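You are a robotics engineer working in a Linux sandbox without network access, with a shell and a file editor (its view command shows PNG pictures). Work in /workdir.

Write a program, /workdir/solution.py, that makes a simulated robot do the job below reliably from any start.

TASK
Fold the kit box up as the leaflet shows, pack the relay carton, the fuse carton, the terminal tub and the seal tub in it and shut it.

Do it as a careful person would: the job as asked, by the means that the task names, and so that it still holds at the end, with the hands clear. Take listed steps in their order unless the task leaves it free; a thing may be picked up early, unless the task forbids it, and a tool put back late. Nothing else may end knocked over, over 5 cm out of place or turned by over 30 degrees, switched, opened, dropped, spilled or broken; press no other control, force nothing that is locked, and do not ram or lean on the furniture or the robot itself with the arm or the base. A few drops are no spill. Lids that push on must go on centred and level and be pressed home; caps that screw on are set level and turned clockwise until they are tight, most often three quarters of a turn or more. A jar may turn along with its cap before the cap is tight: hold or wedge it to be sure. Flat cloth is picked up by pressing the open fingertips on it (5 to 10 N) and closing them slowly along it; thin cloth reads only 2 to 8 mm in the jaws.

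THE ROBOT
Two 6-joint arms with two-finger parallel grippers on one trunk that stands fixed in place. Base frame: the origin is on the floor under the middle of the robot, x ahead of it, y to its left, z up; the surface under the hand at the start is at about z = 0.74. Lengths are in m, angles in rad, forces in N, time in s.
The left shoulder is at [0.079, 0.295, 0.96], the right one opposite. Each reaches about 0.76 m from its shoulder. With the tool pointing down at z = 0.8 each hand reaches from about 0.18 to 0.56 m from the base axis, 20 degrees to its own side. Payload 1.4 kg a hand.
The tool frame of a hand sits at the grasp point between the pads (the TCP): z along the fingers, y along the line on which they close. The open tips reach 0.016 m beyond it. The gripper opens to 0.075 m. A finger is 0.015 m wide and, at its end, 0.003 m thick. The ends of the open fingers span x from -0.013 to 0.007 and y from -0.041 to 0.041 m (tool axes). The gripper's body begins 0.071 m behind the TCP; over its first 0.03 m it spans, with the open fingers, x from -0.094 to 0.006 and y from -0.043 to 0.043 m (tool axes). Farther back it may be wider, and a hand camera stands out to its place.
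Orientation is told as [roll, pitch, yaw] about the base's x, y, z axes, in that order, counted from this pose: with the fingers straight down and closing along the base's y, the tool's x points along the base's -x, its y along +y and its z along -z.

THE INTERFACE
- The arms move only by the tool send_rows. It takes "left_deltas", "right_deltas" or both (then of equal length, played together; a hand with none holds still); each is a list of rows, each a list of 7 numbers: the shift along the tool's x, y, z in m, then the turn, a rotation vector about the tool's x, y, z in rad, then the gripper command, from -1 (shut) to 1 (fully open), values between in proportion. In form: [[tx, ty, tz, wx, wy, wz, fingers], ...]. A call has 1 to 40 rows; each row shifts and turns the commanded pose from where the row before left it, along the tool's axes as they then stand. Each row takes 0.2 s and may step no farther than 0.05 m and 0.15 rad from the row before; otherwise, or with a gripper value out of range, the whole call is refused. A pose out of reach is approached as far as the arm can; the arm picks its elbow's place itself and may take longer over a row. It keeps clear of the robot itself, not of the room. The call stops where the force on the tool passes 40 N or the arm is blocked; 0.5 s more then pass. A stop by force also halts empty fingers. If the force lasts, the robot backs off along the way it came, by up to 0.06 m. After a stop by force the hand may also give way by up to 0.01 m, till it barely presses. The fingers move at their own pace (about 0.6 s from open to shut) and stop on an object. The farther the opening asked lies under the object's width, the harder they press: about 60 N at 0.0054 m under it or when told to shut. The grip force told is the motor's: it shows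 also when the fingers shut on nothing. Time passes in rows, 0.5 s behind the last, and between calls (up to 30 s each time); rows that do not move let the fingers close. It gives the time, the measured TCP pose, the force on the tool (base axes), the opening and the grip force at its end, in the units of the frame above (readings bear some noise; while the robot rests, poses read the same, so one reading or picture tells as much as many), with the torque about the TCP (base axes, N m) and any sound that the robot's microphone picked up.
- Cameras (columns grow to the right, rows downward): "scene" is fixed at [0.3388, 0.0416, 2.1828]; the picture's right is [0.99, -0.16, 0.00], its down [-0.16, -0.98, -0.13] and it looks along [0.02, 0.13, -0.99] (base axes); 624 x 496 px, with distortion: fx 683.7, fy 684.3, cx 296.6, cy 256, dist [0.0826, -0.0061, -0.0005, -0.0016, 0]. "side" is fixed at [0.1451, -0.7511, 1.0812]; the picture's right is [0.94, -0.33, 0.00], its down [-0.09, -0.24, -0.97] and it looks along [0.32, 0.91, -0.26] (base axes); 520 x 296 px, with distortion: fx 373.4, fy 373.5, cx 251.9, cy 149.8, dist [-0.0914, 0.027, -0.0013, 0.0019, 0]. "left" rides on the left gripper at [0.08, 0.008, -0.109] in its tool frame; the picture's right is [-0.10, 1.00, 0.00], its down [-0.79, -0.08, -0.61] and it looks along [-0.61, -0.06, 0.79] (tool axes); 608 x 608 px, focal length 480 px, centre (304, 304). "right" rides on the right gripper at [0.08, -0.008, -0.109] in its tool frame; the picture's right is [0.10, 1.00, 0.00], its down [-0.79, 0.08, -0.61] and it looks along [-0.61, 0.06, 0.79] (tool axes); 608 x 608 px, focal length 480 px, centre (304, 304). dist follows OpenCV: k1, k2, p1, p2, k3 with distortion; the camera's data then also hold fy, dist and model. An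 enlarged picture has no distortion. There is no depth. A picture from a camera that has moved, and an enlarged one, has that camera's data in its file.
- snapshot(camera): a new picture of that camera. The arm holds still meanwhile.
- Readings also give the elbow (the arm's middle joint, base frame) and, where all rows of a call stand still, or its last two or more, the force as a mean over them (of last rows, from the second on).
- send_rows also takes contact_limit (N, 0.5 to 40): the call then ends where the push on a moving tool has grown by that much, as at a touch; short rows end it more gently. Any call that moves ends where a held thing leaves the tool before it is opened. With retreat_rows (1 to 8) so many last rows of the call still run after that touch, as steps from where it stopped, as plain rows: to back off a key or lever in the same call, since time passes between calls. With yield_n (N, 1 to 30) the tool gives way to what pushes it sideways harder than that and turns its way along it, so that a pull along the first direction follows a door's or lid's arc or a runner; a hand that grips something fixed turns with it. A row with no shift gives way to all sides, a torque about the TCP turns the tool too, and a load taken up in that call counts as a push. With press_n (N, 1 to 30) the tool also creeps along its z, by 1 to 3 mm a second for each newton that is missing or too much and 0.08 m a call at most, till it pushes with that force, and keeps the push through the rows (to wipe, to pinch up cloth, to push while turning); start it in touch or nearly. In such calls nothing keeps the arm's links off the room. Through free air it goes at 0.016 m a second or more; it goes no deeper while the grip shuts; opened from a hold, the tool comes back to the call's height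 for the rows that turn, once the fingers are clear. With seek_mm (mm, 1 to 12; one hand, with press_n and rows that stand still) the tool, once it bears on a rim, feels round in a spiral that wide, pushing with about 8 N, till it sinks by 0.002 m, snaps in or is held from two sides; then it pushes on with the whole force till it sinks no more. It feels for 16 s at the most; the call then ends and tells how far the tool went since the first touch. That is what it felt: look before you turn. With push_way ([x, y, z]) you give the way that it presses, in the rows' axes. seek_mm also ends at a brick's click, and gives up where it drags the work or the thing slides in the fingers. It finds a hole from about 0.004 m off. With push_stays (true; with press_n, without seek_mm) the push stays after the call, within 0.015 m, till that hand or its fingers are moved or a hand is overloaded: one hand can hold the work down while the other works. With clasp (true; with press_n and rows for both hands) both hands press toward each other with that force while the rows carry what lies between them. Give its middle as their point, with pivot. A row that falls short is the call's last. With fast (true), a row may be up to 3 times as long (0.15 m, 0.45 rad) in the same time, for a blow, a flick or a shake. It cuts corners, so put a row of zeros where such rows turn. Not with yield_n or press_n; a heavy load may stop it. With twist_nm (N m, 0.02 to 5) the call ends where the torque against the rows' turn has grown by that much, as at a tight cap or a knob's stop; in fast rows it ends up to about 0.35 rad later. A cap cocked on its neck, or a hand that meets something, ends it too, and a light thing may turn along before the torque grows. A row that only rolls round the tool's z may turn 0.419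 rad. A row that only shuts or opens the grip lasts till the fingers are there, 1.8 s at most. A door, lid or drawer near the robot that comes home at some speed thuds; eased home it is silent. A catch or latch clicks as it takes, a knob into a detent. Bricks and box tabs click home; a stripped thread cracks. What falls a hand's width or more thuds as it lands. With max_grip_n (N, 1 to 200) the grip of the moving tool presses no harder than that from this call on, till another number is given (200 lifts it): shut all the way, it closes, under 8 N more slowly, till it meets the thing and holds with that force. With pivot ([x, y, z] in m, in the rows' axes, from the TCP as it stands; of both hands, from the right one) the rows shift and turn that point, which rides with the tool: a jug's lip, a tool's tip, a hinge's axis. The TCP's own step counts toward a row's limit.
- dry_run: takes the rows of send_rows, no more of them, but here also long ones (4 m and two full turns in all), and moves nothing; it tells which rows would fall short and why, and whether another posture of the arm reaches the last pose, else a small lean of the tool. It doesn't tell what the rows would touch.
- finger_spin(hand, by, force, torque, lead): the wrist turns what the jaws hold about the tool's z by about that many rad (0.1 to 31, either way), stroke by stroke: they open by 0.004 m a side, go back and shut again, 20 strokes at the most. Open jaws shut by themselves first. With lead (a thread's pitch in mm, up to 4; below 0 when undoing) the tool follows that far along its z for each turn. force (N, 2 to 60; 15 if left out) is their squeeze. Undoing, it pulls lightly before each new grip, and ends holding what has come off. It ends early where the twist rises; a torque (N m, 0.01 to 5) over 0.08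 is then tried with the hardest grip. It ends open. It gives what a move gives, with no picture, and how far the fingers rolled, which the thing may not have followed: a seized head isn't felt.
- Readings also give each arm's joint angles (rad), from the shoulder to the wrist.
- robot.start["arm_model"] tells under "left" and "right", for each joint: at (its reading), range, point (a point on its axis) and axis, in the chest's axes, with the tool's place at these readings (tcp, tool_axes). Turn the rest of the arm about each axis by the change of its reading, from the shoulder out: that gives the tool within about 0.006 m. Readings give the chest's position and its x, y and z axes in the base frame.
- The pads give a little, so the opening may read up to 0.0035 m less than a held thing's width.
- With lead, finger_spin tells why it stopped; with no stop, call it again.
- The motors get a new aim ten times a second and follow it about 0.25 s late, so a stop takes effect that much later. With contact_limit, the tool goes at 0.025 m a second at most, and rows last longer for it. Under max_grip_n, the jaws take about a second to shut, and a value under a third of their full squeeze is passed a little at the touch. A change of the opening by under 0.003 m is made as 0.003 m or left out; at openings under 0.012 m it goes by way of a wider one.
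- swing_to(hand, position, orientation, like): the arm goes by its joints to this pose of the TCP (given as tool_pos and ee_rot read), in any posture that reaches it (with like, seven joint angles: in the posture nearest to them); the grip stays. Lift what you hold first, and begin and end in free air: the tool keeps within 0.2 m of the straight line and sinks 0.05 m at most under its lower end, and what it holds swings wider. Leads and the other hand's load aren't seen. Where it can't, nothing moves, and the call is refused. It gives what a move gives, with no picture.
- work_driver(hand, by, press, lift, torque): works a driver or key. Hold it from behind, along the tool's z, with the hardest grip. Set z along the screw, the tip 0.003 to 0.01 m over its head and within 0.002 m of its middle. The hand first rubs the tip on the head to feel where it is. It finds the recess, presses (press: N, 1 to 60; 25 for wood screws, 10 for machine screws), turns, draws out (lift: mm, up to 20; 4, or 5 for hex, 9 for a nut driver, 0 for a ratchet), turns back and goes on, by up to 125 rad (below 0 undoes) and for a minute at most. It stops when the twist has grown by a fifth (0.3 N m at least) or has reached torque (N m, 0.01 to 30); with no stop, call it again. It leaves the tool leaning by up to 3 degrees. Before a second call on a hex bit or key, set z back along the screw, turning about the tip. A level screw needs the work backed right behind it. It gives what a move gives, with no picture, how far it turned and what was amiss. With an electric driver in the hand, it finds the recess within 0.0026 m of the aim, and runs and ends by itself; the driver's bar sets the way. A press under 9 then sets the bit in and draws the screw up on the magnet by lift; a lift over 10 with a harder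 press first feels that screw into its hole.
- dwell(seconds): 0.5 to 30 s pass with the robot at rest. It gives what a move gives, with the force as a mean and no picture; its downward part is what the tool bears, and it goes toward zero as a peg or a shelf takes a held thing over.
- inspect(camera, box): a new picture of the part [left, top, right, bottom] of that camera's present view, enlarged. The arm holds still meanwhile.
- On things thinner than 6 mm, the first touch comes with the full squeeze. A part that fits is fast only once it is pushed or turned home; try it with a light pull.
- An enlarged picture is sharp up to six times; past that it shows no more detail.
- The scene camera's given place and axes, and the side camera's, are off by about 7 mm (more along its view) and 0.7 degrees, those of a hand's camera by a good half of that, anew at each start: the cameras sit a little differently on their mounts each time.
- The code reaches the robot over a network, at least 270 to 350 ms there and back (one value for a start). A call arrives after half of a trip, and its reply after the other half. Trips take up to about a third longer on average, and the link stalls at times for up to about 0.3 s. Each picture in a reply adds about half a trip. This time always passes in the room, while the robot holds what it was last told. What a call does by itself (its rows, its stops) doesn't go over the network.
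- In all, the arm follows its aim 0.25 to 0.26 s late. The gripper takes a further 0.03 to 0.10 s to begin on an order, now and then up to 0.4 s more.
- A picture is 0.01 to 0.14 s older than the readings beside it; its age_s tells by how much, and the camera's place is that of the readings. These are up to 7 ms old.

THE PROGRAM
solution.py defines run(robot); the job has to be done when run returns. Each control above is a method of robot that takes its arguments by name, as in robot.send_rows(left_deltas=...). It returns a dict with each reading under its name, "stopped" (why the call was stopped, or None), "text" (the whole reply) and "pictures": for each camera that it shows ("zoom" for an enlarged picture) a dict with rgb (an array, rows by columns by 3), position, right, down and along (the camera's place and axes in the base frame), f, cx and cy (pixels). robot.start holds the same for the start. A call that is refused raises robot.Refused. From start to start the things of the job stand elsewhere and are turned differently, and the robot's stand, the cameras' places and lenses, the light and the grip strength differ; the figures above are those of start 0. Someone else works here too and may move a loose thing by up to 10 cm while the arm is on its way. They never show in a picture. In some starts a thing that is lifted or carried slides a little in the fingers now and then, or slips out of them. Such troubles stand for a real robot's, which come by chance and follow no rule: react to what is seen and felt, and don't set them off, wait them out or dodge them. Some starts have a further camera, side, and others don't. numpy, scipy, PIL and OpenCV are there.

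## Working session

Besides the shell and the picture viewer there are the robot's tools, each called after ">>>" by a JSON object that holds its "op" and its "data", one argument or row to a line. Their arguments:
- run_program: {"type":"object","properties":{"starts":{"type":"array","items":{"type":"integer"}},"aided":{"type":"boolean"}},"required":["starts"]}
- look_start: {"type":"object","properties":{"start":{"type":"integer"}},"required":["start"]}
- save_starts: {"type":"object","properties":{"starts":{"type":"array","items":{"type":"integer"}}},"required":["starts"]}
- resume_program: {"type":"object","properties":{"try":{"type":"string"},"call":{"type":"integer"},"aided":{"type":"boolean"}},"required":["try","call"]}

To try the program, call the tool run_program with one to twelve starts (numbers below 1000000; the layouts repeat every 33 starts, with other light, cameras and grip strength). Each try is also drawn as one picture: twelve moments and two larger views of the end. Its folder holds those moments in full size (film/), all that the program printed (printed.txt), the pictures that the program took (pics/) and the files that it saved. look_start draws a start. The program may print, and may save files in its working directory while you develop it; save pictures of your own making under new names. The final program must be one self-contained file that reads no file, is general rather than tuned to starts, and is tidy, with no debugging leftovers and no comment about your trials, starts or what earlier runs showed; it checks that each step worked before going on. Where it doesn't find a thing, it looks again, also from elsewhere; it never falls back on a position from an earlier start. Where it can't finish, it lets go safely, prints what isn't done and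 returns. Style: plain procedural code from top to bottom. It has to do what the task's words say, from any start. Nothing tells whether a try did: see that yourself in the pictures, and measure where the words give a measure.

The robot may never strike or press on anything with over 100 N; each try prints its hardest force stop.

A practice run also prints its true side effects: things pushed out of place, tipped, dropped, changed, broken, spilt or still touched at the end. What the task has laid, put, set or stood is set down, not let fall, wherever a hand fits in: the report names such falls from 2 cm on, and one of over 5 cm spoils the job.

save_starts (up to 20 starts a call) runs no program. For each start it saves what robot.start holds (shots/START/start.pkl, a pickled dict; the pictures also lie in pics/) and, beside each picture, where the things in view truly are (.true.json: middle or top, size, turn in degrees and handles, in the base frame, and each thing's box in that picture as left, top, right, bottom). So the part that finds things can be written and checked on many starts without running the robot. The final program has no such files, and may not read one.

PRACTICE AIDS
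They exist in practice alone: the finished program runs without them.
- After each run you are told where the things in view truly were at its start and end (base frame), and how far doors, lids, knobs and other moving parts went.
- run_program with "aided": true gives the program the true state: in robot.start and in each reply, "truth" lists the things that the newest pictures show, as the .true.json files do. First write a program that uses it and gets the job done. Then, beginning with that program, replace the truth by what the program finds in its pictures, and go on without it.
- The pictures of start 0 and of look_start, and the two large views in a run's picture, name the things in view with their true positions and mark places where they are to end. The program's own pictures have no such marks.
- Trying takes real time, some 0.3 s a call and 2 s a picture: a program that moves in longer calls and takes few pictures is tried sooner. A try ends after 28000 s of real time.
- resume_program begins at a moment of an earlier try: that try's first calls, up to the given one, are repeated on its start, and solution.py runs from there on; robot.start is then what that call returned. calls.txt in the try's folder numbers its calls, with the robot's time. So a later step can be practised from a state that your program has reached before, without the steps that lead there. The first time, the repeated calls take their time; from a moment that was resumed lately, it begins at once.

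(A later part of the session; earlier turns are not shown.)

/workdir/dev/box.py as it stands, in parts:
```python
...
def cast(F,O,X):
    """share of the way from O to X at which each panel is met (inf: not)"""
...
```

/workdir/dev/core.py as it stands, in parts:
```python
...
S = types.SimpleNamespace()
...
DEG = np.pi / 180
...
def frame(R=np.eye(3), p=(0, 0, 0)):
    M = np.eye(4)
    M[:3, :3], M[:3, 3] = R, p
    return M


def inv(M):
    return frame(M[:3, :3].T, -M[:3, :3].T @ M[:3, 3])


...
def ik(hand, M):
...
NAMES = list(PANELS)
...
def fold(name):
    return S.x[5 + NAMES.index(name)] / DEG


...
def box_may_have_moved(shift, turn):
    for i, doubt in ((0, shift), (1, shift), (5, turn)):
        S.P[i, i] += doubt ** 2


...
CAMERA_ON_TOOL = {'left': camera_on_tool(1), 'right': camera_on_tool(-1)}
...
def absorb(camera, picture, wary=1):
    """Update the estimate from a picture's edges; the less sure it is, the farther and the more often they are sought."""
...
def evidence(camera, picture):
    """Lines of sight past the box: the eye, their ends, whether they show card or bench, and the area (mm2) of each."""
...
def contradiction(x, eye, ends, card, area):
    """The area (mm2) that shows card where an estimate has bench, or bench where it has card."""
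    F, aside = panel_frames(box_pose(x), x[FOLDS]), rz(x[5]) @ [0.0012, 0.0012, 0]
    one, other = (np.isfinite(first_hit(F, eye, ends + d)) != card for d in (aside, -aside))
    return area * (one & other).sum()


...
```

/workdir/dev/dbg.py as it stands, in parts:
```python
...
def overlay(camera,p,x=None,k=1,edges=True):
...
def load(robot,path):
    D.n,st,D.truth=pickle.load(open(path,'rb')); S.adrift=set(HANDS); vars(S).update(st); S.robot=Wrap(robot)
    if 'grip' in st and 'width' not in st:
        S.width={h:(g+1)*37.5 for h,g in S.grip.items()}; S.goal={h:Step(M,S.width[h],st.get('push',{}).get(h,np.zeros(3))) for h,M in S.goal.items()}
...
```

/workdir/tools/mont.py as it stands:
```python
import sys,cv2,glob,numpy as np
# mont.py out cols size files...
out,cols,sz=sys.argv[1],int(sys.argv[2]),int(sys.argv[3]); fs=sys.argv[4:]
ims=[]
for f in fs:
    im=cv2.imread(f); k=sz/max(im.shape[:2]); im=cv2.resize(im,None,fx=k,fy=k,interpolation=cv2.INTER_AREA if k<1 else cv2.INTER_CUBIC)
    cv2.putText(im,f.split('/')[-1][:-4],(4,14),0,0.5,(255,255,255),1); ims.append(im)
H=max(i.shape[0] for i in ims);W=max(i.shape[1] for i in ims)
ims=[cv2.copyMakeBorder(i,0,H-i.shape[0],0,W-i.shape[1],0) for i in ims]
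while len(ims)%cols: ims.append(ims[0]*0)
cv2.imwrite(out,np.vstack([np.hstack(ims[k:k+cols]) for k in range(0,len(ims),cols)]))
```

View /workdir/view/m129.png

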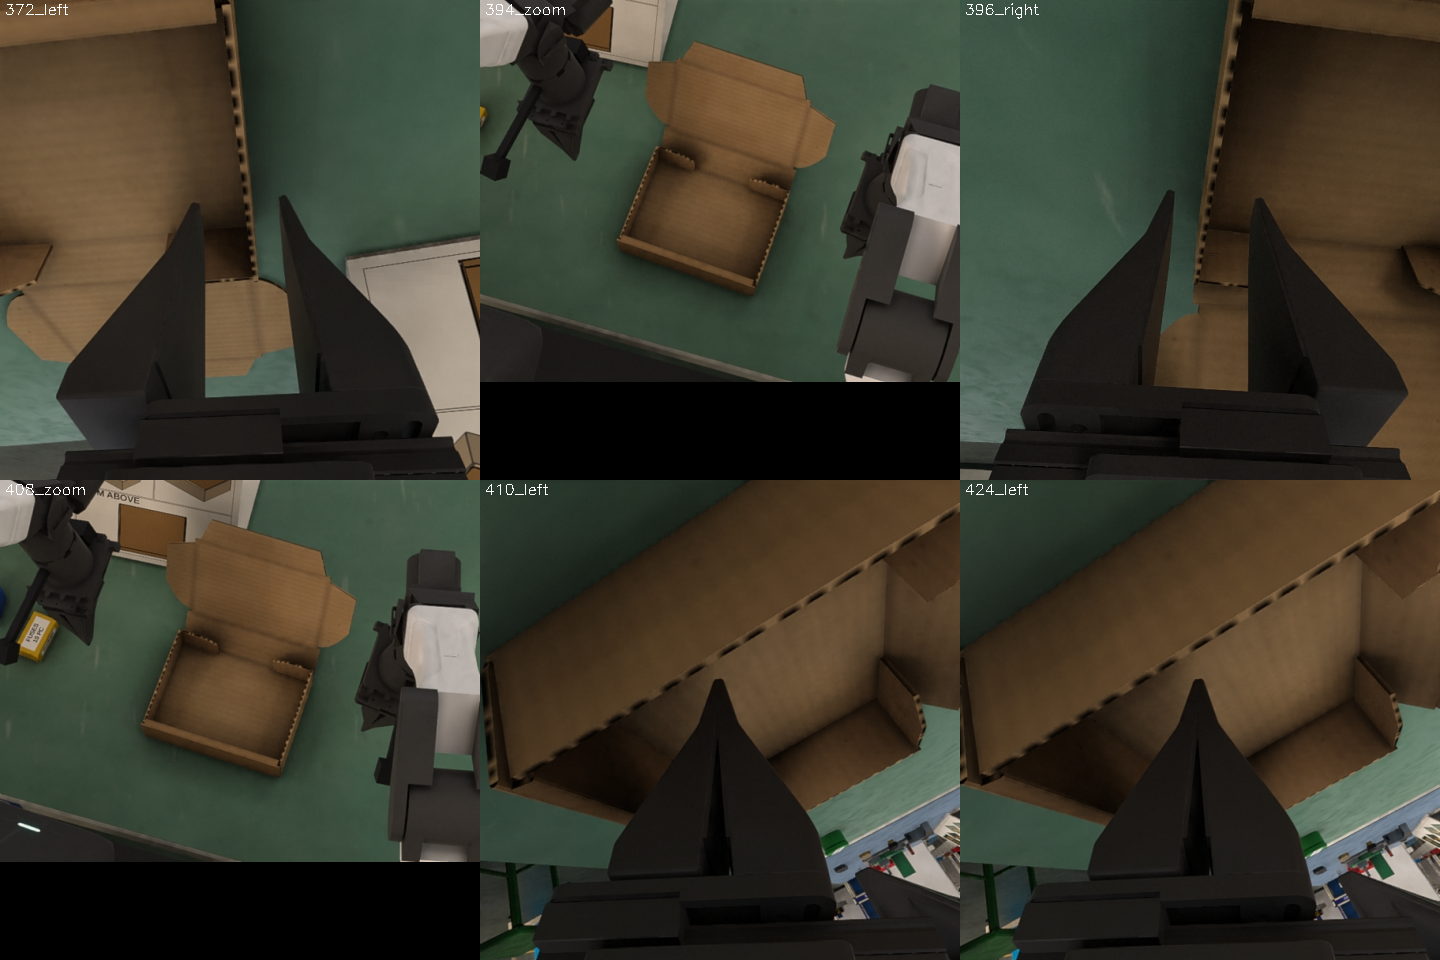

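```bash
cd /workdir; sed -n '/^def fold_wings_and_flap/,/^def on_lid/p' dev/steps.py; sed -n '/^def card_edges/,/^def plan_view/p' dev/core.py;  sed -n '/^def evidence/,/^def search_box/p' dev/core.py
```

```text
def fold_wings_and_flap():
    hold_floor('left', 32, -12, 18, stance2(20, 26, 14))
    take_lid('right', 'flap', (52, 220), 215)
    lift_hand('left')
    follow({'left': [step('left', (170, 0, 100), (-60, 0, 40))]})
    fold_wing('left')
    hand_over_flap('left', 62)
    fold_wing('right')
    hand_over_flap('right', 38, place=(50, 257), bearing=229)
    follow({'left': [step('left', (170, 0, 120), (-20, 0, 40))]})
    hold_floor('left', 36, -12, 18, stance2(20, 27, 14), False)
    fold_flap('right')


def on_lid(hand, back, lid, push=0, x=60, along=75, clear=0):
def card_edges(camera, picture, C):
    """Points, to a fraction of a pixel, where card meets bench, and the normals that point off the card."""
    image, red, blue, light = hues(camera, picture)
    card = on_box(picture, C, card_mask(red, blue, light))
    warm = (cv2.GaussianBlur(red, (0, 0), 0.7) > 0).astype(np.uint8)
    ys, xs = np.nonzero(warm - cv2.erode(warm, np.array([[0, 1, 0], [1, 1, 1], [0, 1, 0]], np.uint8)))
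    smooth = cv2.GaussianBlur(np.clip(red, -0.25, 0.25), (0, 0), 1.3)
    n = -unit(np.stack([cv2.Sobel(smooth, -1, 1, 0)[ys, xs], cv2.Sobel(smooth, -1, 0, 1)[ys, xs]], 1))
    u = np.stack([xs, ys], 1) + 0.5 * n
    dull = (red < -0.08) & (np.hypot(red + 0.25, blue + 0.18) < 0.3)
    keep = ((sample(card * 1.0, u - 3 * n) > 0.5) & (sample(dull * 1.0, u + 3 * n) > 0.5) & (sample(dull * 1.0, u + 6 * n) > 0.5)
            & ~hands_mask(camera, picture, C)[ys, xs] & (u > 4).all(1) & (u < np.array(red.shape[::-1]) - 5).all(1))
    u, n = u[keep][::2], n[keep][::2]
    steps = np.arange(-3, 3.1, 0.5)
    profile = sample(image[..., 0] - image[..., 1] * np.exp(S.cast.get(camera, (0,))[0] - 0.25),
                     u[:, None] + steps[None, :, None] * n[:, None])
    share = ((profile - profile[:, -1:]) / np.maximum(profile[:, :1] - profile[:, -1:], 1)).clip(0, 1)
    return u + (0.5 * share.sum(1) - 3.25)[:, None] * n, n


def outline_in_view(picture, C, F):
    """The box's silhouette: points in the room, their panels, their pixels and their normals in the picture."""
    eye, R, X = C[:3, 3], F[RIM_PANEL, :3, :3], rim_in_room(F)
    N, Z = np.einsum('nij,nj->ni', R, RIM_NORMAL), R[:, :, 2]
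    view = eye - X
    X = X - Z * (CARD / 2 * np.sign((view * Z).sum(1) * (view * N).sum(1)))[:, None]
    along = np.cross(Z, N)
    out = unit(np.cross(along, view))
    out *= np.sign((out * N).sum(1))[:, None]
    u = project(picture, C, X)
    size = np.array(picture['rgb'].shape[1::-1])
    k = np.nonzero((u > -80).all(1) & (u < size + 80).all(1) & (-view @ C[:3, 2] > 0.03))[0]
    k = k[np.isinf(first_hit(F, eye, X[k] + 0.0005 * out[k]))]
    n = unit(project(picture, C, X[k] + MM * along[k]) - u[k])[:, ::-1] * [1, -1]
    n *= np.sign(((project(picture, C, X[k] + MM * out[k]) - u[k]) * n).sum(1))[:, None]
    return X[k], RIM_PANEL[k], u[k], n


def edge_rows(picture, C, F, X, panel, n, J_camera):
    """How far each edge point moves along its normal with each estimated figure."""
    g = np.stack([((project(picture, C, X + 1e-5 * e) - project(picture, C, X)) * n).sum(1) / 1e-5 for e in np.eye(3)], 1)
    H = -np.c_[g, np.cross(X - C[:3, 3], g)] @ J_camera
    H[:, BOX] = np.c_[g, np.cross(X - F[0, :3, 3], g)]
    for i in range(1, len(NAMES)):
        arm = X - apply(F[i], CREASE_AT[i])
        H[:, 5 + i] = CARRIED_BY[panel, i] * (np.cross(arm, g) @ (F[i, :3, :3] @ CREASE_AXIS[i]))
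    return H


def match_view(camera, picture, edges, x, reaches):
    """Pull the estimate onto the edges of one picture. Gives it, its covariance and the share of edges explained."""
    points, normals = edges
    prior = np.linalg.inv(S.P + 1e-14 * np.eye(len(x)))
    J_camera = camera_jacobian(camera, picture, x)
    info, good = prior, np.zeros(len(points))
    for reach in reaches:
        C, F = camera_pose(camera, picture, x), panel_frames(box_pose(x), x[FOLDS])
        X, panel, u, n = outline_in_view(picture, C, F)
        if len(X) < 5 or len(points) < 5:
            return x, S.P, 0.0
        pixel = picture['f'] * MM / ((X - C[:3, 3]) @ C[:3, 2])
        bend = 2 * max(reach, 3) * np.median(pixel)
        far, k = cKDTree(np.c_[u, bend * n]).query(np.c_[points, bend * normals])
        miss = ((points - u[k]) * n[k]).sum(1)
        scale = np.maximum(reach * pixel[k], 1.0)
        near = far < 2.5 * scale + 1.5 * pixel[k] + 0.2 * bend
        H = edge_rows(picture, C, F, X, panel, n, J_camera)[k]
        noise = (0.4 ** 2 + (0.25 * pixel[k]) ** 2 + (0.15 * scale) ** 2) * (4 + 4 * pixel[k])
        step = np.zeros(len(x))
        for _ in range(3):
            good = near / (1 + ((miss - H @ step) / scale) ** 2) ** 2
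            info = prior + (H.T * (good / noise)) @ H
            step = np.linalg.solve(info, (H.T * (good / noise)) @ miss + prior @ (S.x - x))
        x = x + step
    P = np.linalg.inv(info)
    return x, (P + P.T) / 2, good.mean()


def absorb(camera, picture, wary=1):
    """Update the estimate from a picture's edges; the less sure it is, the farther and the more often they are sought."""
    C, F = camera_pose(camera, picture, S.x), panel_frames(box_pose(), S.x[FOLDS])
    edges = card_edges(camera, picture, C)
    X, panel, _, n = outline_in_view(picture, C, F)
    if len(X) < 20 or len(edges[0]) < 40:
        return False
    H = edge_rows(picture, C, F, X, panel, n, camera_jacobian(camera, picture, S.x))
    doubts = np.sqrt(((H @ S.P) * H).sum(1)) * ((X - C[:3, 3]) @ C[:3, 2]) / picture['f'] / MM
    reach = np.clip(2.5 * np.percentile(doubts, 70), 5, 20) * wary
    reaches = list(np.geomspace(reach, 1.0, int(3.5 * np.log(reach)))) + [0.8, 0.8]
    best = match_view(camera, picture, edges, S.x, reaches)
    for _ in range(int(reach / 3)):
        if best[2] < 0.72:
            guess = S.rng.multivariate_normal(S.x, S.P, check_valid='ignore')
            best = max(best, match_view(camera, picture, edges, guess, reaches), key=lambda match: match[2])
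    S.last_fit = best[2], len(edges[0]), reach  #dev
    if best[2] > 0.4:
        S.x, S.P = best[:2]
    return best[2] > 0.4


def take(camera):
    reply = S.robot.snapshot(camera=camera)
    note(reply)
    return reply['pictures'][camera]


def take_close(centre, radius):
    """An enlarged picture from the scene camera of the place about a point."""
    whole = S.scene
    C = camera_pose('scene', whole, S.x)
    u = project(whole, C, np.asarray(centre, float))
    half = radius * whole['f'] / np.linalg.norm(centre - C[:3, 3])
    size = np.array(whole['rgb'].shape[1::-1])
    half = np.minimum(half * size / size.min(), size / 2)
    u = np.clip(u, half, size - half)
    reply = S.robot.inspect(camera='scene', box=[int(v) for v in np.r_[u - half, u + half]])
    note(reply)
    return reply['pictures']['zoom']


CELL = 0.003
PLAN = np.stack([*np.meshgrid(np.arange(-80, 360) * CELL, np.arange(-220, 220) * CELL), np.full((440, 440), TABLE)], -1)


def plan_view(camera, picture, image):
def evidence(camera, picture):
    """Lines of sight past the box: the eye, their ends, whether they show card or bench, and the area (mm2) of each."""
    C = camera_pose(camera, picture, S.x)
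    _, red, blue, light = hues(camera, picture)
    pixel = picture['f'] * MM / np.linalg.norm(S.x[:3] - C[:3, 3])
    stride, free = int(3 * pixel) + 1, ~hands_mask(camera, picture, C)
    card, bench = (cv2.erode((mask & free).astype(np.uint8), np.ones((int(5 * pixel) | 1,) * 2))[::stride, ::stride] > 0
                   for mask in (on_box(picture, C, card_mask(red - 0.06, blue + 0.1, light)), bench_mask(red, blue, light)))
    v, u = np.nonzero(card | bench)
    rays = np.c_[(np.c_[u, v] * stride + 0.5 - [picture['cx'], picture['cy']]) / picture['f'], np.ones(len(u))] @ C[:3, :3].T
    ends = C[:3, 3] + rays * (TABLE - C[2, 3]) / np.minimum(rays[:, 2:], -0.01)
    near = (np.linalg.norm(ends - S.x[:3], axis=1) < 0.45) & (stand_gaps(ends) > 0.01) & (ends[:, 0] > S.edge - 0.1)
    return C[:3, 3], ends[near], card[v, u][near], (stride / pixel) ** 2


def contradiction(x, eye, ends, card, area):
    """The area (mm2) that shows card where an estimate has bench, or bench where it has card."""
    F, aside = panel_frames(box_pose(x), x[FOLDS]), rz(x[5]) @ [0.0012, 0.0012, 0]
    one, other = (np.isfinite(first_hit(F, eye, ends + d)) != card for d in (aside, -aside))
    return area * (one & other).sum()


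def guess_folds(names, sights):
    """Try each of these folds at all angles, and expect it where the picture contradicts it least."""
    for name in names * min(len(names), 2):
        costs = {}
        for degrees in (fold(name), *range(0, 121, 8)):
            x = S.x.copy()
            x[5 + NAMES.index(name)] = degrees * DEG
            costs[degrees] = contradiction(x, *sights) + 2 * abs(degrees - fold(name))
        expect(name, min(costs, key=costs.get), 6)


def look(camera, *doubtful):
    """Update the estimate from a new picture, if it can be made to agree with that. Gives whether it can."""
    picture = take_close(apply(box_pose(), [0, 0.05, 0]), 0.24) if camera == 'scene' else take(camera)
    x, P = S.x.copy(), S.P.copy()
    for wary in (1, 2):
        if absorb(camera, picture, wary) and contradiction(S.x, *evidence(camera, picture)) < 150 * wary:
            return True
        S.x, S.P = x.copy(), P.copy()
        if wary == 1:
            guess_folds(doubtful, evidence(camera, picture))
            S.P[FOLDS, FOLDS] += np.diag(np.where(abs(S.x[FOLDS]) > 5 * DEG, 3 * DEG, 0) ** 2)
            box_may_have_moved(0.005, 0.04)
            if camera in ARM:
                S.P[ARM[camera], ARM[camera]][WANDER, WANDER] += np.eye(6) * 0.006 ** 2
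    return False


def look_before(hand):
    """Look at the box with a hand's camera before that hand touches it."""
    if not look(hand):
        raise Lost('the box is not as expected')


def search_box(turn):
```

```bash
cd /workdir; for d in runs/088_* runs/091_start129; do grep -A2 "BEGIN folding the wings" $d/log.txt | grep "look left" | cut -c1-170; done
```

```text
[361] look left True fit 0.84 n346 r5 c0 [-0.2 -0.   1. ] box [350.6 -55.5] -92.3 (356 -61 742 y-93 t0) rside=89/90 lside=92/92 rfe=90/90 lfe=90/90 rbe=94/92 lbe=91/90 fr
[293] look left True fit 0.80 n383 r5 c0 [-0.4 -0.9  0.6] box [386.9   4.3] -91.0 (389 4 741 y-91 t0) rside=90/89 lside=89/92 rfe=90/90 lfe=90/90 rbe=94/93 lbe=92/92 fron
[304] look left True fit 0.79 n373 r5 c0 [-0.6 -0.1  1. ] box [388.6   3.7] -90.3 (386 0 741 y-91 t0) rside=89/89 lside=89/92 rfe=90/90 lfe=90/90 rbe=90/90 lbe=92/90 fron
[331] look left True fit 0.93 n334 r5 c0 [-0.5  0.4  0.8] box [387.5  -0.1] -92.0 (382 -2 742 y-92 t0) rside=90/90 lside=91/92 rfe=90/90 lfe=90/90 rbe=90/91 lbe=89/90 fro
[294] look left True fit 0.81 n349 r5 c0 [ 0.1  0.2 -0.3] box [387.5   4. ] -90.7 (390 6 741 y-91 t0) rside=88/89 lside=89/92 rfe=90/90 lfe=90/90 rbe=92/92 lbe=91/91 fron
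[311] look left True fit 0.84 n375 r5 c0 [-1.  -1.2  0.7] box [387.1   7.1] -89.8 (385 13 741 y-89 t0) rside=89/89 lside=89/92 rfe=90/90 lfe=90/90 rbe=93/93 lbe=90/91 fro
[315] look left True fit 0.82 n349 r5 c0 [ 0.7 -0.5  0.9] box [388.2  -4.6] -92.4 (388 0 742 y-92 t0) rside=88/90 lside=89/92 rfe=90/90 lfe=90/90 rbe=90/90 lbe=91/90 fron
[333] look left True fit 0.79 n412 r5 c0 [0.9 0.4 0.1] box [384.4   3.5] -91.0 (386 2 741 y-91 t0) rside=90/89 lside=89/92 rfe=90/90 lfe=90/90 rbe=90/90 lbe=89/90 front=9
[342] look left True fit 0.84 n403 r5 c0 [ 0.3 -0.2  0.5] box [389.6   2.9] -90.4 (395 4 741 y-90 t0) rside=88/89 lside=88/92 rfe=90/90 lfe=90/90 rbe=90/91 lbe=90/90 fron
[346] look left True fit 0.91 n314 r5 c0 [ 0.  -1.2  0.4] box [383.7   5. ] -91.0 (383 8 741 y-91 t0) rside=88/89 lside=88/92 rfe=90/90 lfe=90/90 rbe=88/88 lbe=90/90 fron
[433] look left True fit 0.85 n401 r5 c0 [-1.  -0.1  1.7] box [387.  -1.] -91.6 (395 -6 742 y-92 t0) rside=89/90 lside=96/92 rfe=90/90 lfe=90/90 rbe=93/91 lbe=92/90 front
[348] look left True fit 0.80 n360 r5 c0 [ 0.8  0.2 -0.1] box [387.5  -3.7] -91.6 (388 -12 742 y-92 t0) rside=89/90 lside=89/92 rfe=90/90 lfe=90/90 rbe=90/90 lbe=92/90 fr
```

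```bash
cd /workdir; ls runs/091_start129/pics | grep left.png | tr '\n' ' '; grep -B14 -A3 "BEGIN folding the wings" runs/091_start129/log.txt | cut -c1-200; python - <<'E'
import json
for f in ['410_left','424_left','438_left']:
    j=json.load(open('/workdir/runs/090_start129/pics/%s.json'%f)); print(f,{k:j[k] for k in j if k in('position','along','age_s')})
E
```

```text
000_left.png 008_left.png 010_left.png 012_left.png 013_left.png 016_left.png 018_left.png 049_left.png 118_left.png 137_left.png 161_left.png 164_left.png 166_left.png 182_left.png 206_left.png 209_left.png 226_left.png 232_left.png 249_left.png 267_left.png 305_left.png 316_left.png 357_left.png 395_left.png 472_left.png 480_left.png 492_left.png 498_left.png 551_left.png 556_left.png 563_left.png 583_left.png [333] travel R[85.2  4.  53.8] e[-1.8 -1.  -1.2] F[1 0 2] w30 | rside=89 lside=92 rfe=90 rbe=90 front=89 top=80 inner=99 back=48 rwing=2 (363 -83 741 y-94 t0)
[334] look right True fit 0.87 n210 r5 c0 [0.  1.3 0.9] box [362.5 -72.8] -94.2 (363 -83 741 y-94 t0) rside=89/89 lside=89/92 rfe=90/90 lfe=90/? rbe=89/90 lbe=92/? front=91/89 top=84/80 inner=95/99 ba
[335] take_wall R[86.4  2.9 20.8] e[-0.6 -2.1 -1.2] F[-1  0  1] w30 | rside=89 lside=92 rfe=90 rbe=90 front=89 top=80 inner=99 back=48 rwing=2 (363 -83 741 y-94 t0)
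[337] move_by_wall R[88.   1.  27.1] e[ 1.  -4.  -2.9] F[-1  0 -3] w2 | rside=90 lside=92 rfe=90 rbe=90 front=89 top=80 inner=99 back=48 rwing=2 (361 -84 747 y-94 t1)
[338] shift_box R[89.4  3.8 27.9] e[ 2.4 -1.2 -2.1] F[ 3 -3  0] w2 | rside=90 lside=92 rfe=90 lfe=90 rbe=90 lbe=90 front=89 top=80 inner=99 back=48 (388 -13 748 y-92 t1)
[339] move_by_wall R[88.4  5.  22.8] e[ 1.4 -0.  -0.2] F[0 0 1] w2 | rside=90 lside=92 rfe=90 lfe=90 rbe=90 lbe=90 front=89 top=80 inner=99 back=48 (389 -12 743 y-92 t1)
[341] move_by_wall R[86.1  5.  84.4] e[-0.9 -0.  -0.6] F[-1  1 -1] w30 | rside=90 lside=92 rfe=90 lfe=90 rbe=90 lbe=90 top=80 inner=99 rwing=2 (388 -12 742 y-92 t0)
[342] lift_hand L[-90.9 -11.2  83.6] e[ 1.   0.8 -1.4] F[ 0 -2  0] w0 | rside=90 lside=92 rfe=90 lfe=90 rbe=90 lbe=90 top=80 inner=99 rwing=2 (388 -12 742 y-92 t0)
[343] travel L[-170.6    0.7   82. ] e[-0.6  0.7 -3. ] F[ 2  3 -1] w0 | rside=90 lside=92 rfe=90 rbe=90 front=89 top=80 inner=99 back=47 rwing=2 (388 -12 742 y-92 t0)
[344] lift_hand R[86.4  5.6 84.6] e[-0.6  0.6 -0.4] F[-1  2  0] w30 | rside=90 lside=92 rfe=90 rbe=90 front=89 top=80 inner=99 back=47 rwing=2 (388 -12 742 y-92 t0)
[345] travel R[170.4  -1.6  83.3] e[ 0.4 -1.6 -1.7] F[-1  6  0] w0 | rside=90 lside=92 rfe=90 lfe=90 rbe=90 lbe=90 top=80 inner=99 rwing=2 (388 -12 742 y-92 t0)
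[346] look scene True fit 0.54 n413 r19 c29 box [387.6  -3.9] -91.6 (388 -12 742 y-92 t0) rside=89/90 lside=89/92 rfe=90/90 lfe=90/90 rbe=89/90 lbe=92/90 front=91/? top=84/80 inner=95/99 back=50/? lid
[346] STAGE stand_lid  | rside=90 lside=92 rfe=90 lfe=90 rbe=90 lbe=90 top=80 inner=99 rwing=2 (388 -12 742 y-92 t0)
[346] CHECKPOINT stand_lid call 346 clock 796.5 real 1305
[346] BEGIN folding the wings and the flap  | rside=90 lside=92 rfe=90 lfe=90 rbe=90 lbe=90 top=80 inner=99 rwing=2 (388 -12 742 y-92 t0) t796 real 1305
[347] hold_floor L[-30.5 -15.4  16.4] e[ 1.5 -3.4 -1.6] F[0 0 2] w0 | rside=90 lside=92 rfe=90 lfe=90 rbe=90 lbe=90 front=89 top=80 inner=99 back=47 (388 -12 742 y-92 t0)
[348] look left True fit 0.80 n360 r5 c0 [ 0.8  0.2 -0.1] box [387.5  -3.7] -91.6 (388 -12 742 y-92 t0) rside=89/90 lside=89/92 rfe=90/90 lfe=90/90 rbe=90/90 lbe=92/90 front=90/89 top=84/80 inner=95/9
[349] hold_floor L[-36.1 -21.5  -0.4] e[-4.1 -9.5 -3.4] F[ 0 -2 25] w0 | rside=90 lside=92 rfe=90 lfe=90 rbe=90 lbe=90 front=89 top=80 inner=99 back=47 (388 -12 741 y-92 t0)
410_left {'position': [0.391, 0.1371, 0.8423], 'along': [-0.1678, -0.8412, -0.514], 'age_s': 0.054}
424_left {'position': [0.3913, 0.1354, 0.8437], 'along': [-0.1615, -0.8405, -0.5173], 'age_s': 0.052}
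438_left {'position': [0.3907, 0.1383, 0.8418], 'along': [-0.1655, -0.8417, -0.514], 'age_s': 0.032}
```

```bash
cd /workdir; python tools/mont.py view/m129b.png 2 608 runs/091_start129/pics/357_left.png runs/090_start129/pics/410_left.png; cat runs/091_start129/pics/357_left.json; grep -n "" runs/090_start129/calls.txt | sed -n '330,395p' | awk '{print $1,$2,$4}' | tr '\n' ';'
```

```text
{"position": [0.3563, 0.0014, 0.9116], "right": [0.2143, 0.9767, 0.0127], "down": [0.684, -0.1593, 0.7119], "along": [0.6974, -0.1439, -0.7022], "f": 480.3, "cx": 304.0, "cy": 304.0, "age_s": 0.04}330:330 744.1 send_rows;331:331 745.9 send_rows;332:332 748.8 send_rows;333:333 751.6 send_rows;334:334 754.3 send_rows;335:335 756.1 send_rows;336:336 757.5 send_rows;337:337 759.0 send_rows;338:338 763.9 send_rows;339:339 766.3 send_rows;340:340 771.6 send_rows;341:341 774.0 send_rows;342:342 784.8 dwell;343:343 789.5 send_rows;344:344 792.1 send_rows;345:345 796.4 send_rows;346:346 797.8 send_rows;347:347 800.0 send_rows;348:348 800.4 inspect;349:349 802.9 send_rows;350:350 803.2 snapshot;351:351 805.2 send_rows;352:352 806.4 send_rows;353:353 807.7 send_rows;354:354 810.4 send_rows;355:355 811.6 send_rows;356:356 812.8 send_rows;357:357 814.5 send_rows;358:358 815.9 send_rows;359:359 817.6 send_rows;360:360 819.1 send_rows;361:361 820.8 send_rows;362:362 821.1 inspect;363:363 828.4 send_rows;364:364 828.7 snapshot;365:365 832.9 send_rows;366:366 834.1 send_rows;367:367 836.0 send_rows;368:368 837.6 send_rows;369:369 839.5 send_rows;370:370 841.1 send_rows;371:371 843.0 send_rows;372:372 847.2 send_rows;373:373 848.7 send_rows;374:374 850.1 send_rows;375:375 850.4 inspect;376:376 856.3 send_rows;377:377 856.6 snapshot;378:378 861.2 send_rows;379:379 862.5 send_rows;380:380 864.3 send_rows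;381:381 866.1 send_rows;382:382 868.0 send_rows;383:383 869.6 send_rows;384:384 871.2 send_rows;385:385 875.5 send_rows;386:386 876.9 send_rows;387:387 878.4 send_rows;388:388 878.8 inspect;389:389 884.6 send_rows;390:390 885.0 snapshot;391:391 887.2 send_rows;392:392 888.4 send_rows;393:393 890.3 send_rows;394:394 891.9 send_rows;395:395 893.8 send_rows;
```

View /workdir/view/m129b.png

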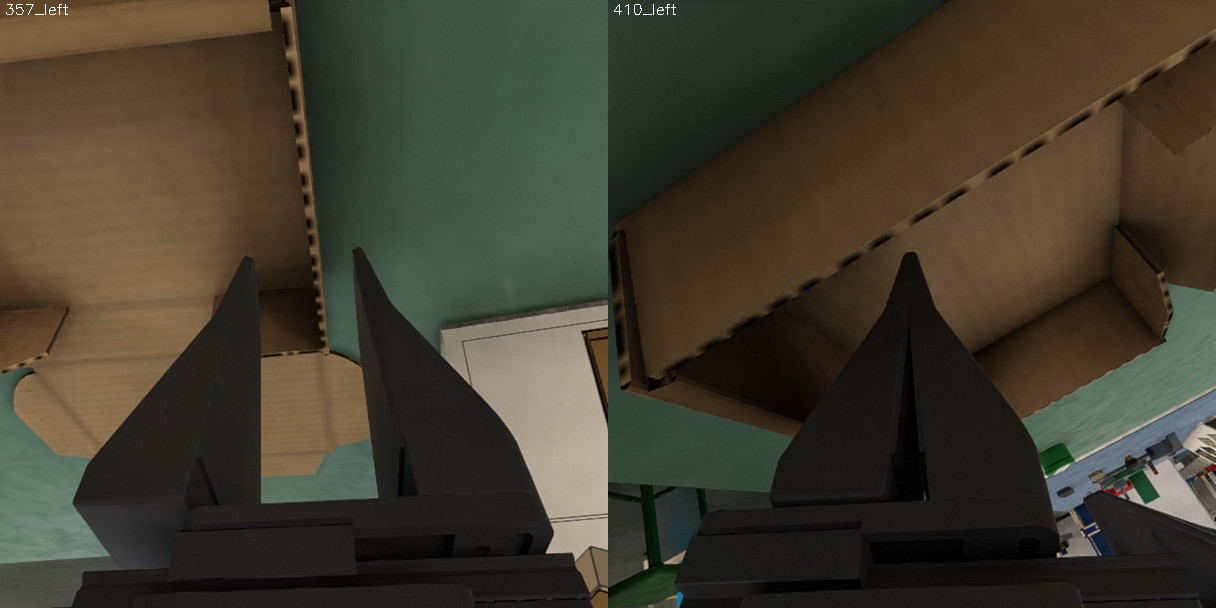

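```bash
cd /workdir; cat tools/relook.py; cat dev/dbg.py; sed -n '/^def tool/,/^def camera_on_tool/p;/^def hues/,/^def gripper_parts/p;/^def card_mask/,/^def card_edges/p' dev/core.py
```

```text
# relook.py run...: repeat every saved look with the present code
import sys,glob,pickle,time,os; sys.path.insert(0,'/workdir/dev')
os.environ['OMP_NUM_THREADS']='1'; os.environ['OPENBLAS_NUM_THREADS']='1'
import core
from core import *
import multiprocessing as mp
TRUE={'rside':'right side','lside':'left side','rfe':'right front ear','lfe':'left front ear','rbe':'right back ear','lbe':'left back ear','front':'front wall','top':'wall top','inner':'inner wall','back':'back wall','lid':'lid','rwing':'right lid wing','lwing':'left lid wing','flap':'lid flap'}
def one(f):
    cam,p,a,kw,st,seen=pickle.load(open(f,'rb')); vars(S).update(st); core.take=lambda c:p; core.take_close=lambda *a:p; S.last_fit=(0,0,0)
    ok=core.look(cam,*a); c=contradiction(S.x,*evidence(cam,p))
    err={n:fold(n)-seen['kit box '+m]['now'] for n,m in TRUE.items() if 'kit box '+m in seen}
    return f,cam,ok,S.last_fit,c,err
if __name__=='__main__':
    fs=[f for r in sys.argv[2:] for f in sorted(glob.glob('/workdir/runs/%s*/ov/*.pkl'%r))]
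    with mp.Pool(os.cpu_count()) as P: R=P.map(one,fs,1)
    print(len(R),'looks; failed',sum(not r[2] for r in R))
    for f,cam,ok,fit,c,err in R:
        if not ok or c>float(sys.argv[1]) or fit[0]<0.6: print(f[14:].replace('/ov/',':')[:-4],cam,ok,'%.2f n%d r%.0f'%fit,'c%.0f'%c,' '.join('%s%+.0f'%kv for kv in err.items() if abs(kv[1])>6))
"""development wrapper: logging, overlays, checkpoints"""
import pickle,os,time,json,sys
import core
from core import *
np.set_printoptions(precision=1,suppress=True,linewidth=190)
TRUE={'rside':'right side','lside':'left side','rfe':'right front ear','lfe':'left front ear','rbe':'right back ear','lbe':'left back ear','front':'front wall','top':'wall top','inner':'inner wall','back':'back wall','lid':'lid','rwing':'right lid wing','lwing':'left lid wing','flap':'lid flap'}
D=types.SimpleNamespace(strict=False,n=0,truth={},seen={},f=None,t0=time.time())
def log(*a):
    if D.f is None: D.f=open('log.txt','a')
    print('[%d]'%D.n,*a,file=D.f); D.f.flush()
class Wrap:
    def __init__(s,r): s.r=r; s.start=r.start; s.Refused=r.Refused; s.see(r.start)
    def see(s,r):
        D.seen={t['name']:t for t in r.get('truth',[])} or D.seen; D.truth.update(D.seen)
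    def __getattr__(s,k):
        def f(**kw):
            D.n+=1
            r=getattr(s.r,k)(**kw); s.see(r)
            if r.get('stopped'): log('STOPPED',r['stopped'])
            ex=[l for l in r['text'].split('\n') if not l.startswith(('clock','stops so far','stopped in row','left_','right_','chest','left joints','right joints'))]
            if ex and k not in('inspect','snapshot','dry_run'): log('TEXT',str(ex)[:220])
            if k=='send_rows' and 'out of reach' in r['text'] and D.strict: raise SystemExit('short')
            return r
        return f
def tang(): return {n:D.seen['kit box '+m]['now'] for n,m in TRUE.items() if 'kit box '+m in D.seen}
def tbox():
    b=D.truth.get('kit box'); return (b['centre'],b['yaw'],b['tilt']) if b else None
def inbox(h): return inv(at(0,0,0,np.eye(3)))@tip(h)
def show(tag='',hands=HANDS):
    log(tag,*['%s %s F%s'%(h[0],inbox(h)[:3,3]*1000,np.array(S.now[h+'_wrist_force'])) for h in hands],' '.join('%s=%.0f'%kv for kv in tang().items() if abs(kv[1])>=1),tbox())
def overlay(camera,p,x=None,k=1,edges=True):
    x=S.x if x is None else x
    im=p['rgb'][:,:,::-1].copy(); C=camera_pose(camera,p,x); F=panel_frames(box_pose(x),x[FOLDS])
    if k!=1: im=cv2.resize(im,None,fx=k,fy=k,interpolation=cv2.INTER_CUBIC)
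    for i,o in enumerate(OUTLINES):
        P=apply(F[i],np.c_[o,np.zeros(len(o))])
        if ((P-C[:3,3])@C[:3,2]).min()>0.01: cv2.polylines(im,[np.round(((project(p,C,P)+0.5)*k-0.5)*16).astype(np.int32)],True,(0,255,255),1,cv2.LINE_AA,4)
    if edges:
        for u in card_edges(camera,p,C)[0]: im[int((u[1]+.5)*k),int((u[0]+.5)*k)]=(255,0,255)
    for h in HANDS:
        for s in(-1,1):
            u=project(p,C,apply(tip(h),[0.0055,s*(S.now[h+'_gripper_width']/2+.001),0])); cv2.circle(im,tuple(int(v) for v in np.clip((u+.5)*k,-999,9999)),2,(0,0,255),-1)
    return im
def state(): return {k:v for k,v in vars(S).items() if k!='robot'}
core.checkpoint=lambda n:save(n)
_absorb=core.absorb; _look=core.look; _take=core.take; _close=core.take_close
def keep(f):
    def g(*a): D.pic=f(*a); D.before=pickle.dumps({k:v for k,v in state().items() if k not in('scene','now','spots')}); return D.pic
    return g
core.take=take=keep(_take); core.take_close=take_close=keep(_close)
def look_(camera,*a):
    os.makedirs('ov',exist_ok=True); t0={h:inbox(h)[:3,3] for h in HANDS}; t=time.process_time(); S.last_fit=(0,0,0)
    ok=_look(camera,*a); ta=tang(); p=D.pic; t=time.process_time()-t
    st=pickle.loads(D.before); st['now']={k:v for k,v in S.now.items() if k!='pictures'}
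    pickle.dump((camera,p,a,{},st,dict(D.seen)),open('ov/%03d.pkl'%D.n,'wb'))
    log('look',camera,ok,'fit %.2f n%d r%.0f'%S.last_fit,'c%.0f'%contradiction(S.x,*evidence(camera,p)),*[(inbox(h)[:3,3]-t0[h])*1000 for h in HANDS if h==camera],'box',S.x[:2]*1000,'%.1f'%(S.x[5]/DEG),tboxs()," ".join('%s=%.0f/%s'%(n,fold(n),'%.0f'%ta[n] if n in ta else '?') for n in NAMES[1:] if abs(fold(n))>1.5 or abs(ta.get(n,0))>1.5))
    cv2.imwrite('ov/%03d.jpg'%D.n,overlay(camera,p)); return ok
core.look=look=look_
_note=core.note
def note_(r):
    _note(r)
    if 'left_tool_pos' in r:
        with open('lag.pkl','ab') as f: pickle.dump((D.n,dict(S.aim),dict(S.q),{k:v for k,v in r.items() if k.startswith(('left_','right_','clock'))}),f)
core.note=note=note_
def save(name):
    pickle.dump((D.n,state(),D.truth),open('ck_%s.pkl'%name,'wb')); log('CHECKPOINT',name,'call',D.n,'clock',S.now['clock'],'real %.0f'%(time.time()-D.t0))
def load(robot,path):
    D.n,st,D.truth=pickle.load(open(path,'rb')); S.adrift=set(HANDS); vars(S).update(st); S.robot=Wrap(robot)
    if 'grip' in st and 'width' not in st:
        S.width={h:(g+1)*37.5 for h,g in S.grip.items()}; S.goal={h:Step(M,S.width[h],st.get('push',{}).get(h,np.zeros(3))) for h,M in S.goal.items()}
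def use_truth(doubt=1.0):
    for n,a in tang().items(): expect(n,a,doubt)
def lean_of(h):
    z=-inbox(h)[:3,2]; return np.array([np.arctan2(z[0],z[2]),np.arctan2(z[1],z[2])])/DEG
def status(hands=HANDS):
    B=inv(at(0,0,0,np.eye(3)))
    return ' '.join('%s%s e%s F%s w%.0f'%(h[0].upper(),inbox(h)[:3,3]*1000,(inbox(h)[:3,3]-(B@S.goal[h].pose)[:3,3])*1000 if h in S.goal else '',(rz(S.x[5]).T@np.array(S.now[h+'_wrist_force'])).round().astype(int),S.now[h+'_gripper_width']*1000) for h in hands)+' | '+' '.join('%s=%.0f'%kv for kv in tang().items() if abs(kv[1])>=1)+' '+tboxs()
def tboxs():
    b=tbox(); return '(%.0f %.0f %.0f y%.0f t%.0f)'%(*(np.array(b[0])*1000),b[1],b[2]) if b else ''
_follow=core.follow
def follow_(paths,*a,**kw):
    r=_follow(paths,*a,**kw); log(sys._getframe(1).f_code.co_name,status(paths)); return r
core.follow=follow=follow_
def peek(tag=''):
    p=take_close(apply(box_pose(),[0,0.03,0.03]),0.2); cv2.imwrite('peek%03d.jpg'%D.n,p['rgb'][:,:,::-1]); log('peek',tag,status([]))

core.trace=lambda tag: log(tag,status([]),'t%.0f real %.0f'%(S.now['clock'],time.time()-D.t0))
def stepwise(mod,snap=None):
    """run every step of a follow as its own call, for finer logs"""
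    def f(paths,*a,**kw):
        n=max(map(len,paths.values())); name=sys._getframe(1).f_code.co_name
        for k in range(n):
            r=_follow({h:[p[min(k,len(p)-1)]] for h,p in paths.items()},*a,**kw); log(name,k,status(paths))
        if snap: cv2.imwrite('side%03d.jpg'%D.n,take(snap)['rgb'][:,:,::-1])
        return r
    mod.follow=f
def report(name,f):
    t=D.truth.get(name)
    log('ITEM',name,None if f is None else '%s y%.0f %s m%.1f'%(f.centre*1000,f.yaw/DEG,f.size,f.misfit),'true',t and (t['centre'],t['yaw'],t['tilt']))
core.report=report

_settle=core.settle
def settle_(hands,*a,**kw):
    r=_settle(hands,*a,**kw); log('settle',status(hands)); return r
core.settle=settle=settle_
def load_ov(robot,run,n):
    """state as it was just before look n of a run; resume at call n"""
    import glob
    load(robot,sorted(glob.glob('/workdir/runs/%s/ck_*.pkl'%run))[0])
    camera,p,a,_,st,seen=pickle.load(open('/workdir/runs/%s/ov/%03d.pkl'%(run,n),'rb'))
    vars(S).update(st); D.n=n; D.seen=seen; D.truth.update(seen)
def load_lag(robot,run,ck,n):
    """estimator from an earlier checkpoint, commanded poses as they were at call n"""
    load(robot,'/workdir/runs/%s/ck_%s.pkl'%(run,ck)); f=open('/workdir/runs/%s/lag.pkl'%run,'rb')
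    while True:
        k,aim,q,r=pickle.load(f)
        if k>n: break
        last=aim,q,r
    S.aim,S.q,r=last; S.now=dict(S.now,**r); S.goal={}; S.adrift=set(); D.n=n
    S.width={h:(0 if r[h+'_gripper_width']<0.003 else r[h+'_gripper_width']*1000) for h in HANDS}
def tool(hand, x=None):
    """Where the tool truly is."""
    e, q = (S.x if x is None else x)[ARM[hand]], S.q[hand]
    return mount(e) @ fk(hand, q + joint_errors(e, hand, q, S.slack[hand]))


def tip(hand):
    """The tool's frame, moved to the middle between the fingertips."""
    return tool(hand) @ TIP


def joints_for(hand, M, slack=np.zeros(6)):
    """The joint readings that truly put the fingertips at M."""
    e = S.x[ARM[hand]]
    true = ik(hand, inv(mount(e)) @ M @ inv(TIP))
    return true - joint_errors(e, hand, true - e[OFFSET], slack)


def camera_pose(camera, picture, x):
    u, _, v = np.linalg.svd(np.stack([picture['right'], picture['down'], picture['along']], 1))
    told = frame(u @ v, picture['position'])
    if camera == 'scene':
        return told @ frame(rotmat(x[SCENE][3:]), x[SCENE][:3])
    lens = x[ARM[camera]][LENS]
    return tool(camera, x) @ CAMERA_ON_TOOL[camera] @ frame(rotmat(lens[3:]), lens[:3])


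def camera_on_tool(side):
def hues(camera, picture):
    """Smoothed picture, its log red/green and blue/green with the colour cast taken out, and its brightness."""
    image = cv2.GaussianBlur(picture['rgb'].astype(np.float32), (0, 0), 0.8)
    red, blue = (np.log((image[..., k] + 4) / (image[..., 1] + 4)) for k in (0, 2))
    if camera in S.cast:
        bench = (abs(red - S.cast[camera][0] + 0.27) < 0.14) & (abs(blue - S.cast[camera][1] + 0.18) < 0.2)
    else:  # the bench is green in warm and in cold light alike
        bench = abs(red + blue + 0.46) < 0.18
    bench &= image[..., 1] > 40
    if bench.mean() > 0.08:
        bench &= image[..., 1] > 0.5 * np.percentile(image[..., 1][bench], 90)
        S.cast[camera] = np.median(red[bench]) + 0.25, np.median(blue[bench]) + 0.18, np.median(image[..., 1][bench])
    cast = S.cast.get(camera, (0, 0, 100))
    return image, red - cast[0], blue - cast[1], image[..., 1] / cast[2]


def gripper_parts(width):
def card_mask(red, blue, light):
    return (red > 0.06) & (red < 0.5) & (blue < -0.15) & (blue > -0.75) & (light > 0.25)


def bench_mask(red, blue, light):
    return (abs(red + 0.25) < 0.14) & (abs(blue + 0.18) < 0.16) & (light > 0.5)


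def on_box(picture, C, mask):
    """Those patches of a mask that the box overlaps, as it is estimated."""
    _, labels = cv2.connectedComponents(mask.astype(np.uint8))
    X = rim_in_room(panel_frames(box_pose(), S.x[FOLDS]))
    u = project(picture, C, X[(X - C[:3, 3]) @ C[:3, 2] > 0.02]).round().astype(int)
    u = u[((u >= 0) & (u < mask.shape[::-1])).all(1)]
    return mask & np.isin(labels, labels[u[:, 1], u[:, 0]])


def card_edges(camera, picture, C):
```

```bash
cd /workdir; cat > /tmp/t129.py <<'E'
import sys,pickle,json; sys.path.insert(0,'/workdir/dev')
import core, dbg
from core import *
from PIL import Image
def pic(n):
    j=json.load(open('/workdir/runs/090_start129/pics/%s.json'%n)); j['rgb']=np.array(Image.open('/workdir/runs/090_start129/pics/%s.png'%n).convert('RGB')); return j
cam,p,a,kw,st,seen=pickle.load(open('/workdir/runs/091_start129/ov/348.pkl','rb'))
print(p['position'],p['along'])
ims=[]
for n in (None,'410_left','424_left','438_left'):
    vars(S).update(pickle.loads(pickle.dumps(st)))
    q=p if n is None else pic(n)
    if n:
        u,_,v=np.linalg.svd(np.stack([q['right'],q['down'],q['along']],1)); S.q['left']=ik('left',frame(u@v,q['position'])@inv(CAMERA_ON_TOOL['left']))
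        box_may_have_moved(0.002,0.01)
    ok=core.absorb('left',q,1); print(n,ok,S.last_fit,contradiction(S.x,*evidence('left',q)),S.x[:2],S.x[5]/DEG,S.cast['left'],[round(fold(k)) for k in NAMES[1:]])
    ims.append(dbg.overlay('left',q))
cv2.imwrite('/workdir/view/t.png',np.hstack(ims[:2]))
E
python /tmp/t129.py
```

```text
[0.4 0.1 0.8] [-0.2 -0.8 -0.5]
None True (np.float64(0.7959625309540803), 360, np.float64(5.0)) 0.0 [ 0.4 -0. ] -91.64081147361915 (np.float32(-0.003905952), np.float32(0.009971559), np.float32(76.355415)) [89, 89, 90, 90, 90, 92, 90, 84, 95, 50, 20, 0, 0, 0]
410_left True (np.float64(0.8241119784773914), 392, np.float64(6.149070559283101)) 0.0 [ 0.4 -0. ] -91.91910949428542 (np.float32(-0.0030228496), np.float32(0.006799072), np.float32(73.77431)) [89, 89, 90, 90, 90, 92, 90, 84, 95, 50, 21, 0, 0, 0]
424_left True (np.float64(0.8409862546526083), 358, np.float64(6.222609538563261)) 0.0 [ 0.4 -0. ] -91.83915885651162 (np.float32(0.01385656), np.float32(0.010785371), np.float32(105.43669)) [89, 89, 90, 90, 90, 92, 91, 84, 95, 50, 21, 0, 0, 0]
438_left True (np.float64(0.8302093151818873), 397, np.float64(6.121362957164922)) 0.0 [ 0.4 -0. ] -91.87967796941346 (np.float32(-0.013163388), np.float32(0.0050849468), np.float32(74.08036)) [89, 89, 90, 90, 90, 92, 91, 84, 95, 49, 21, 0, 0, 0]
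```

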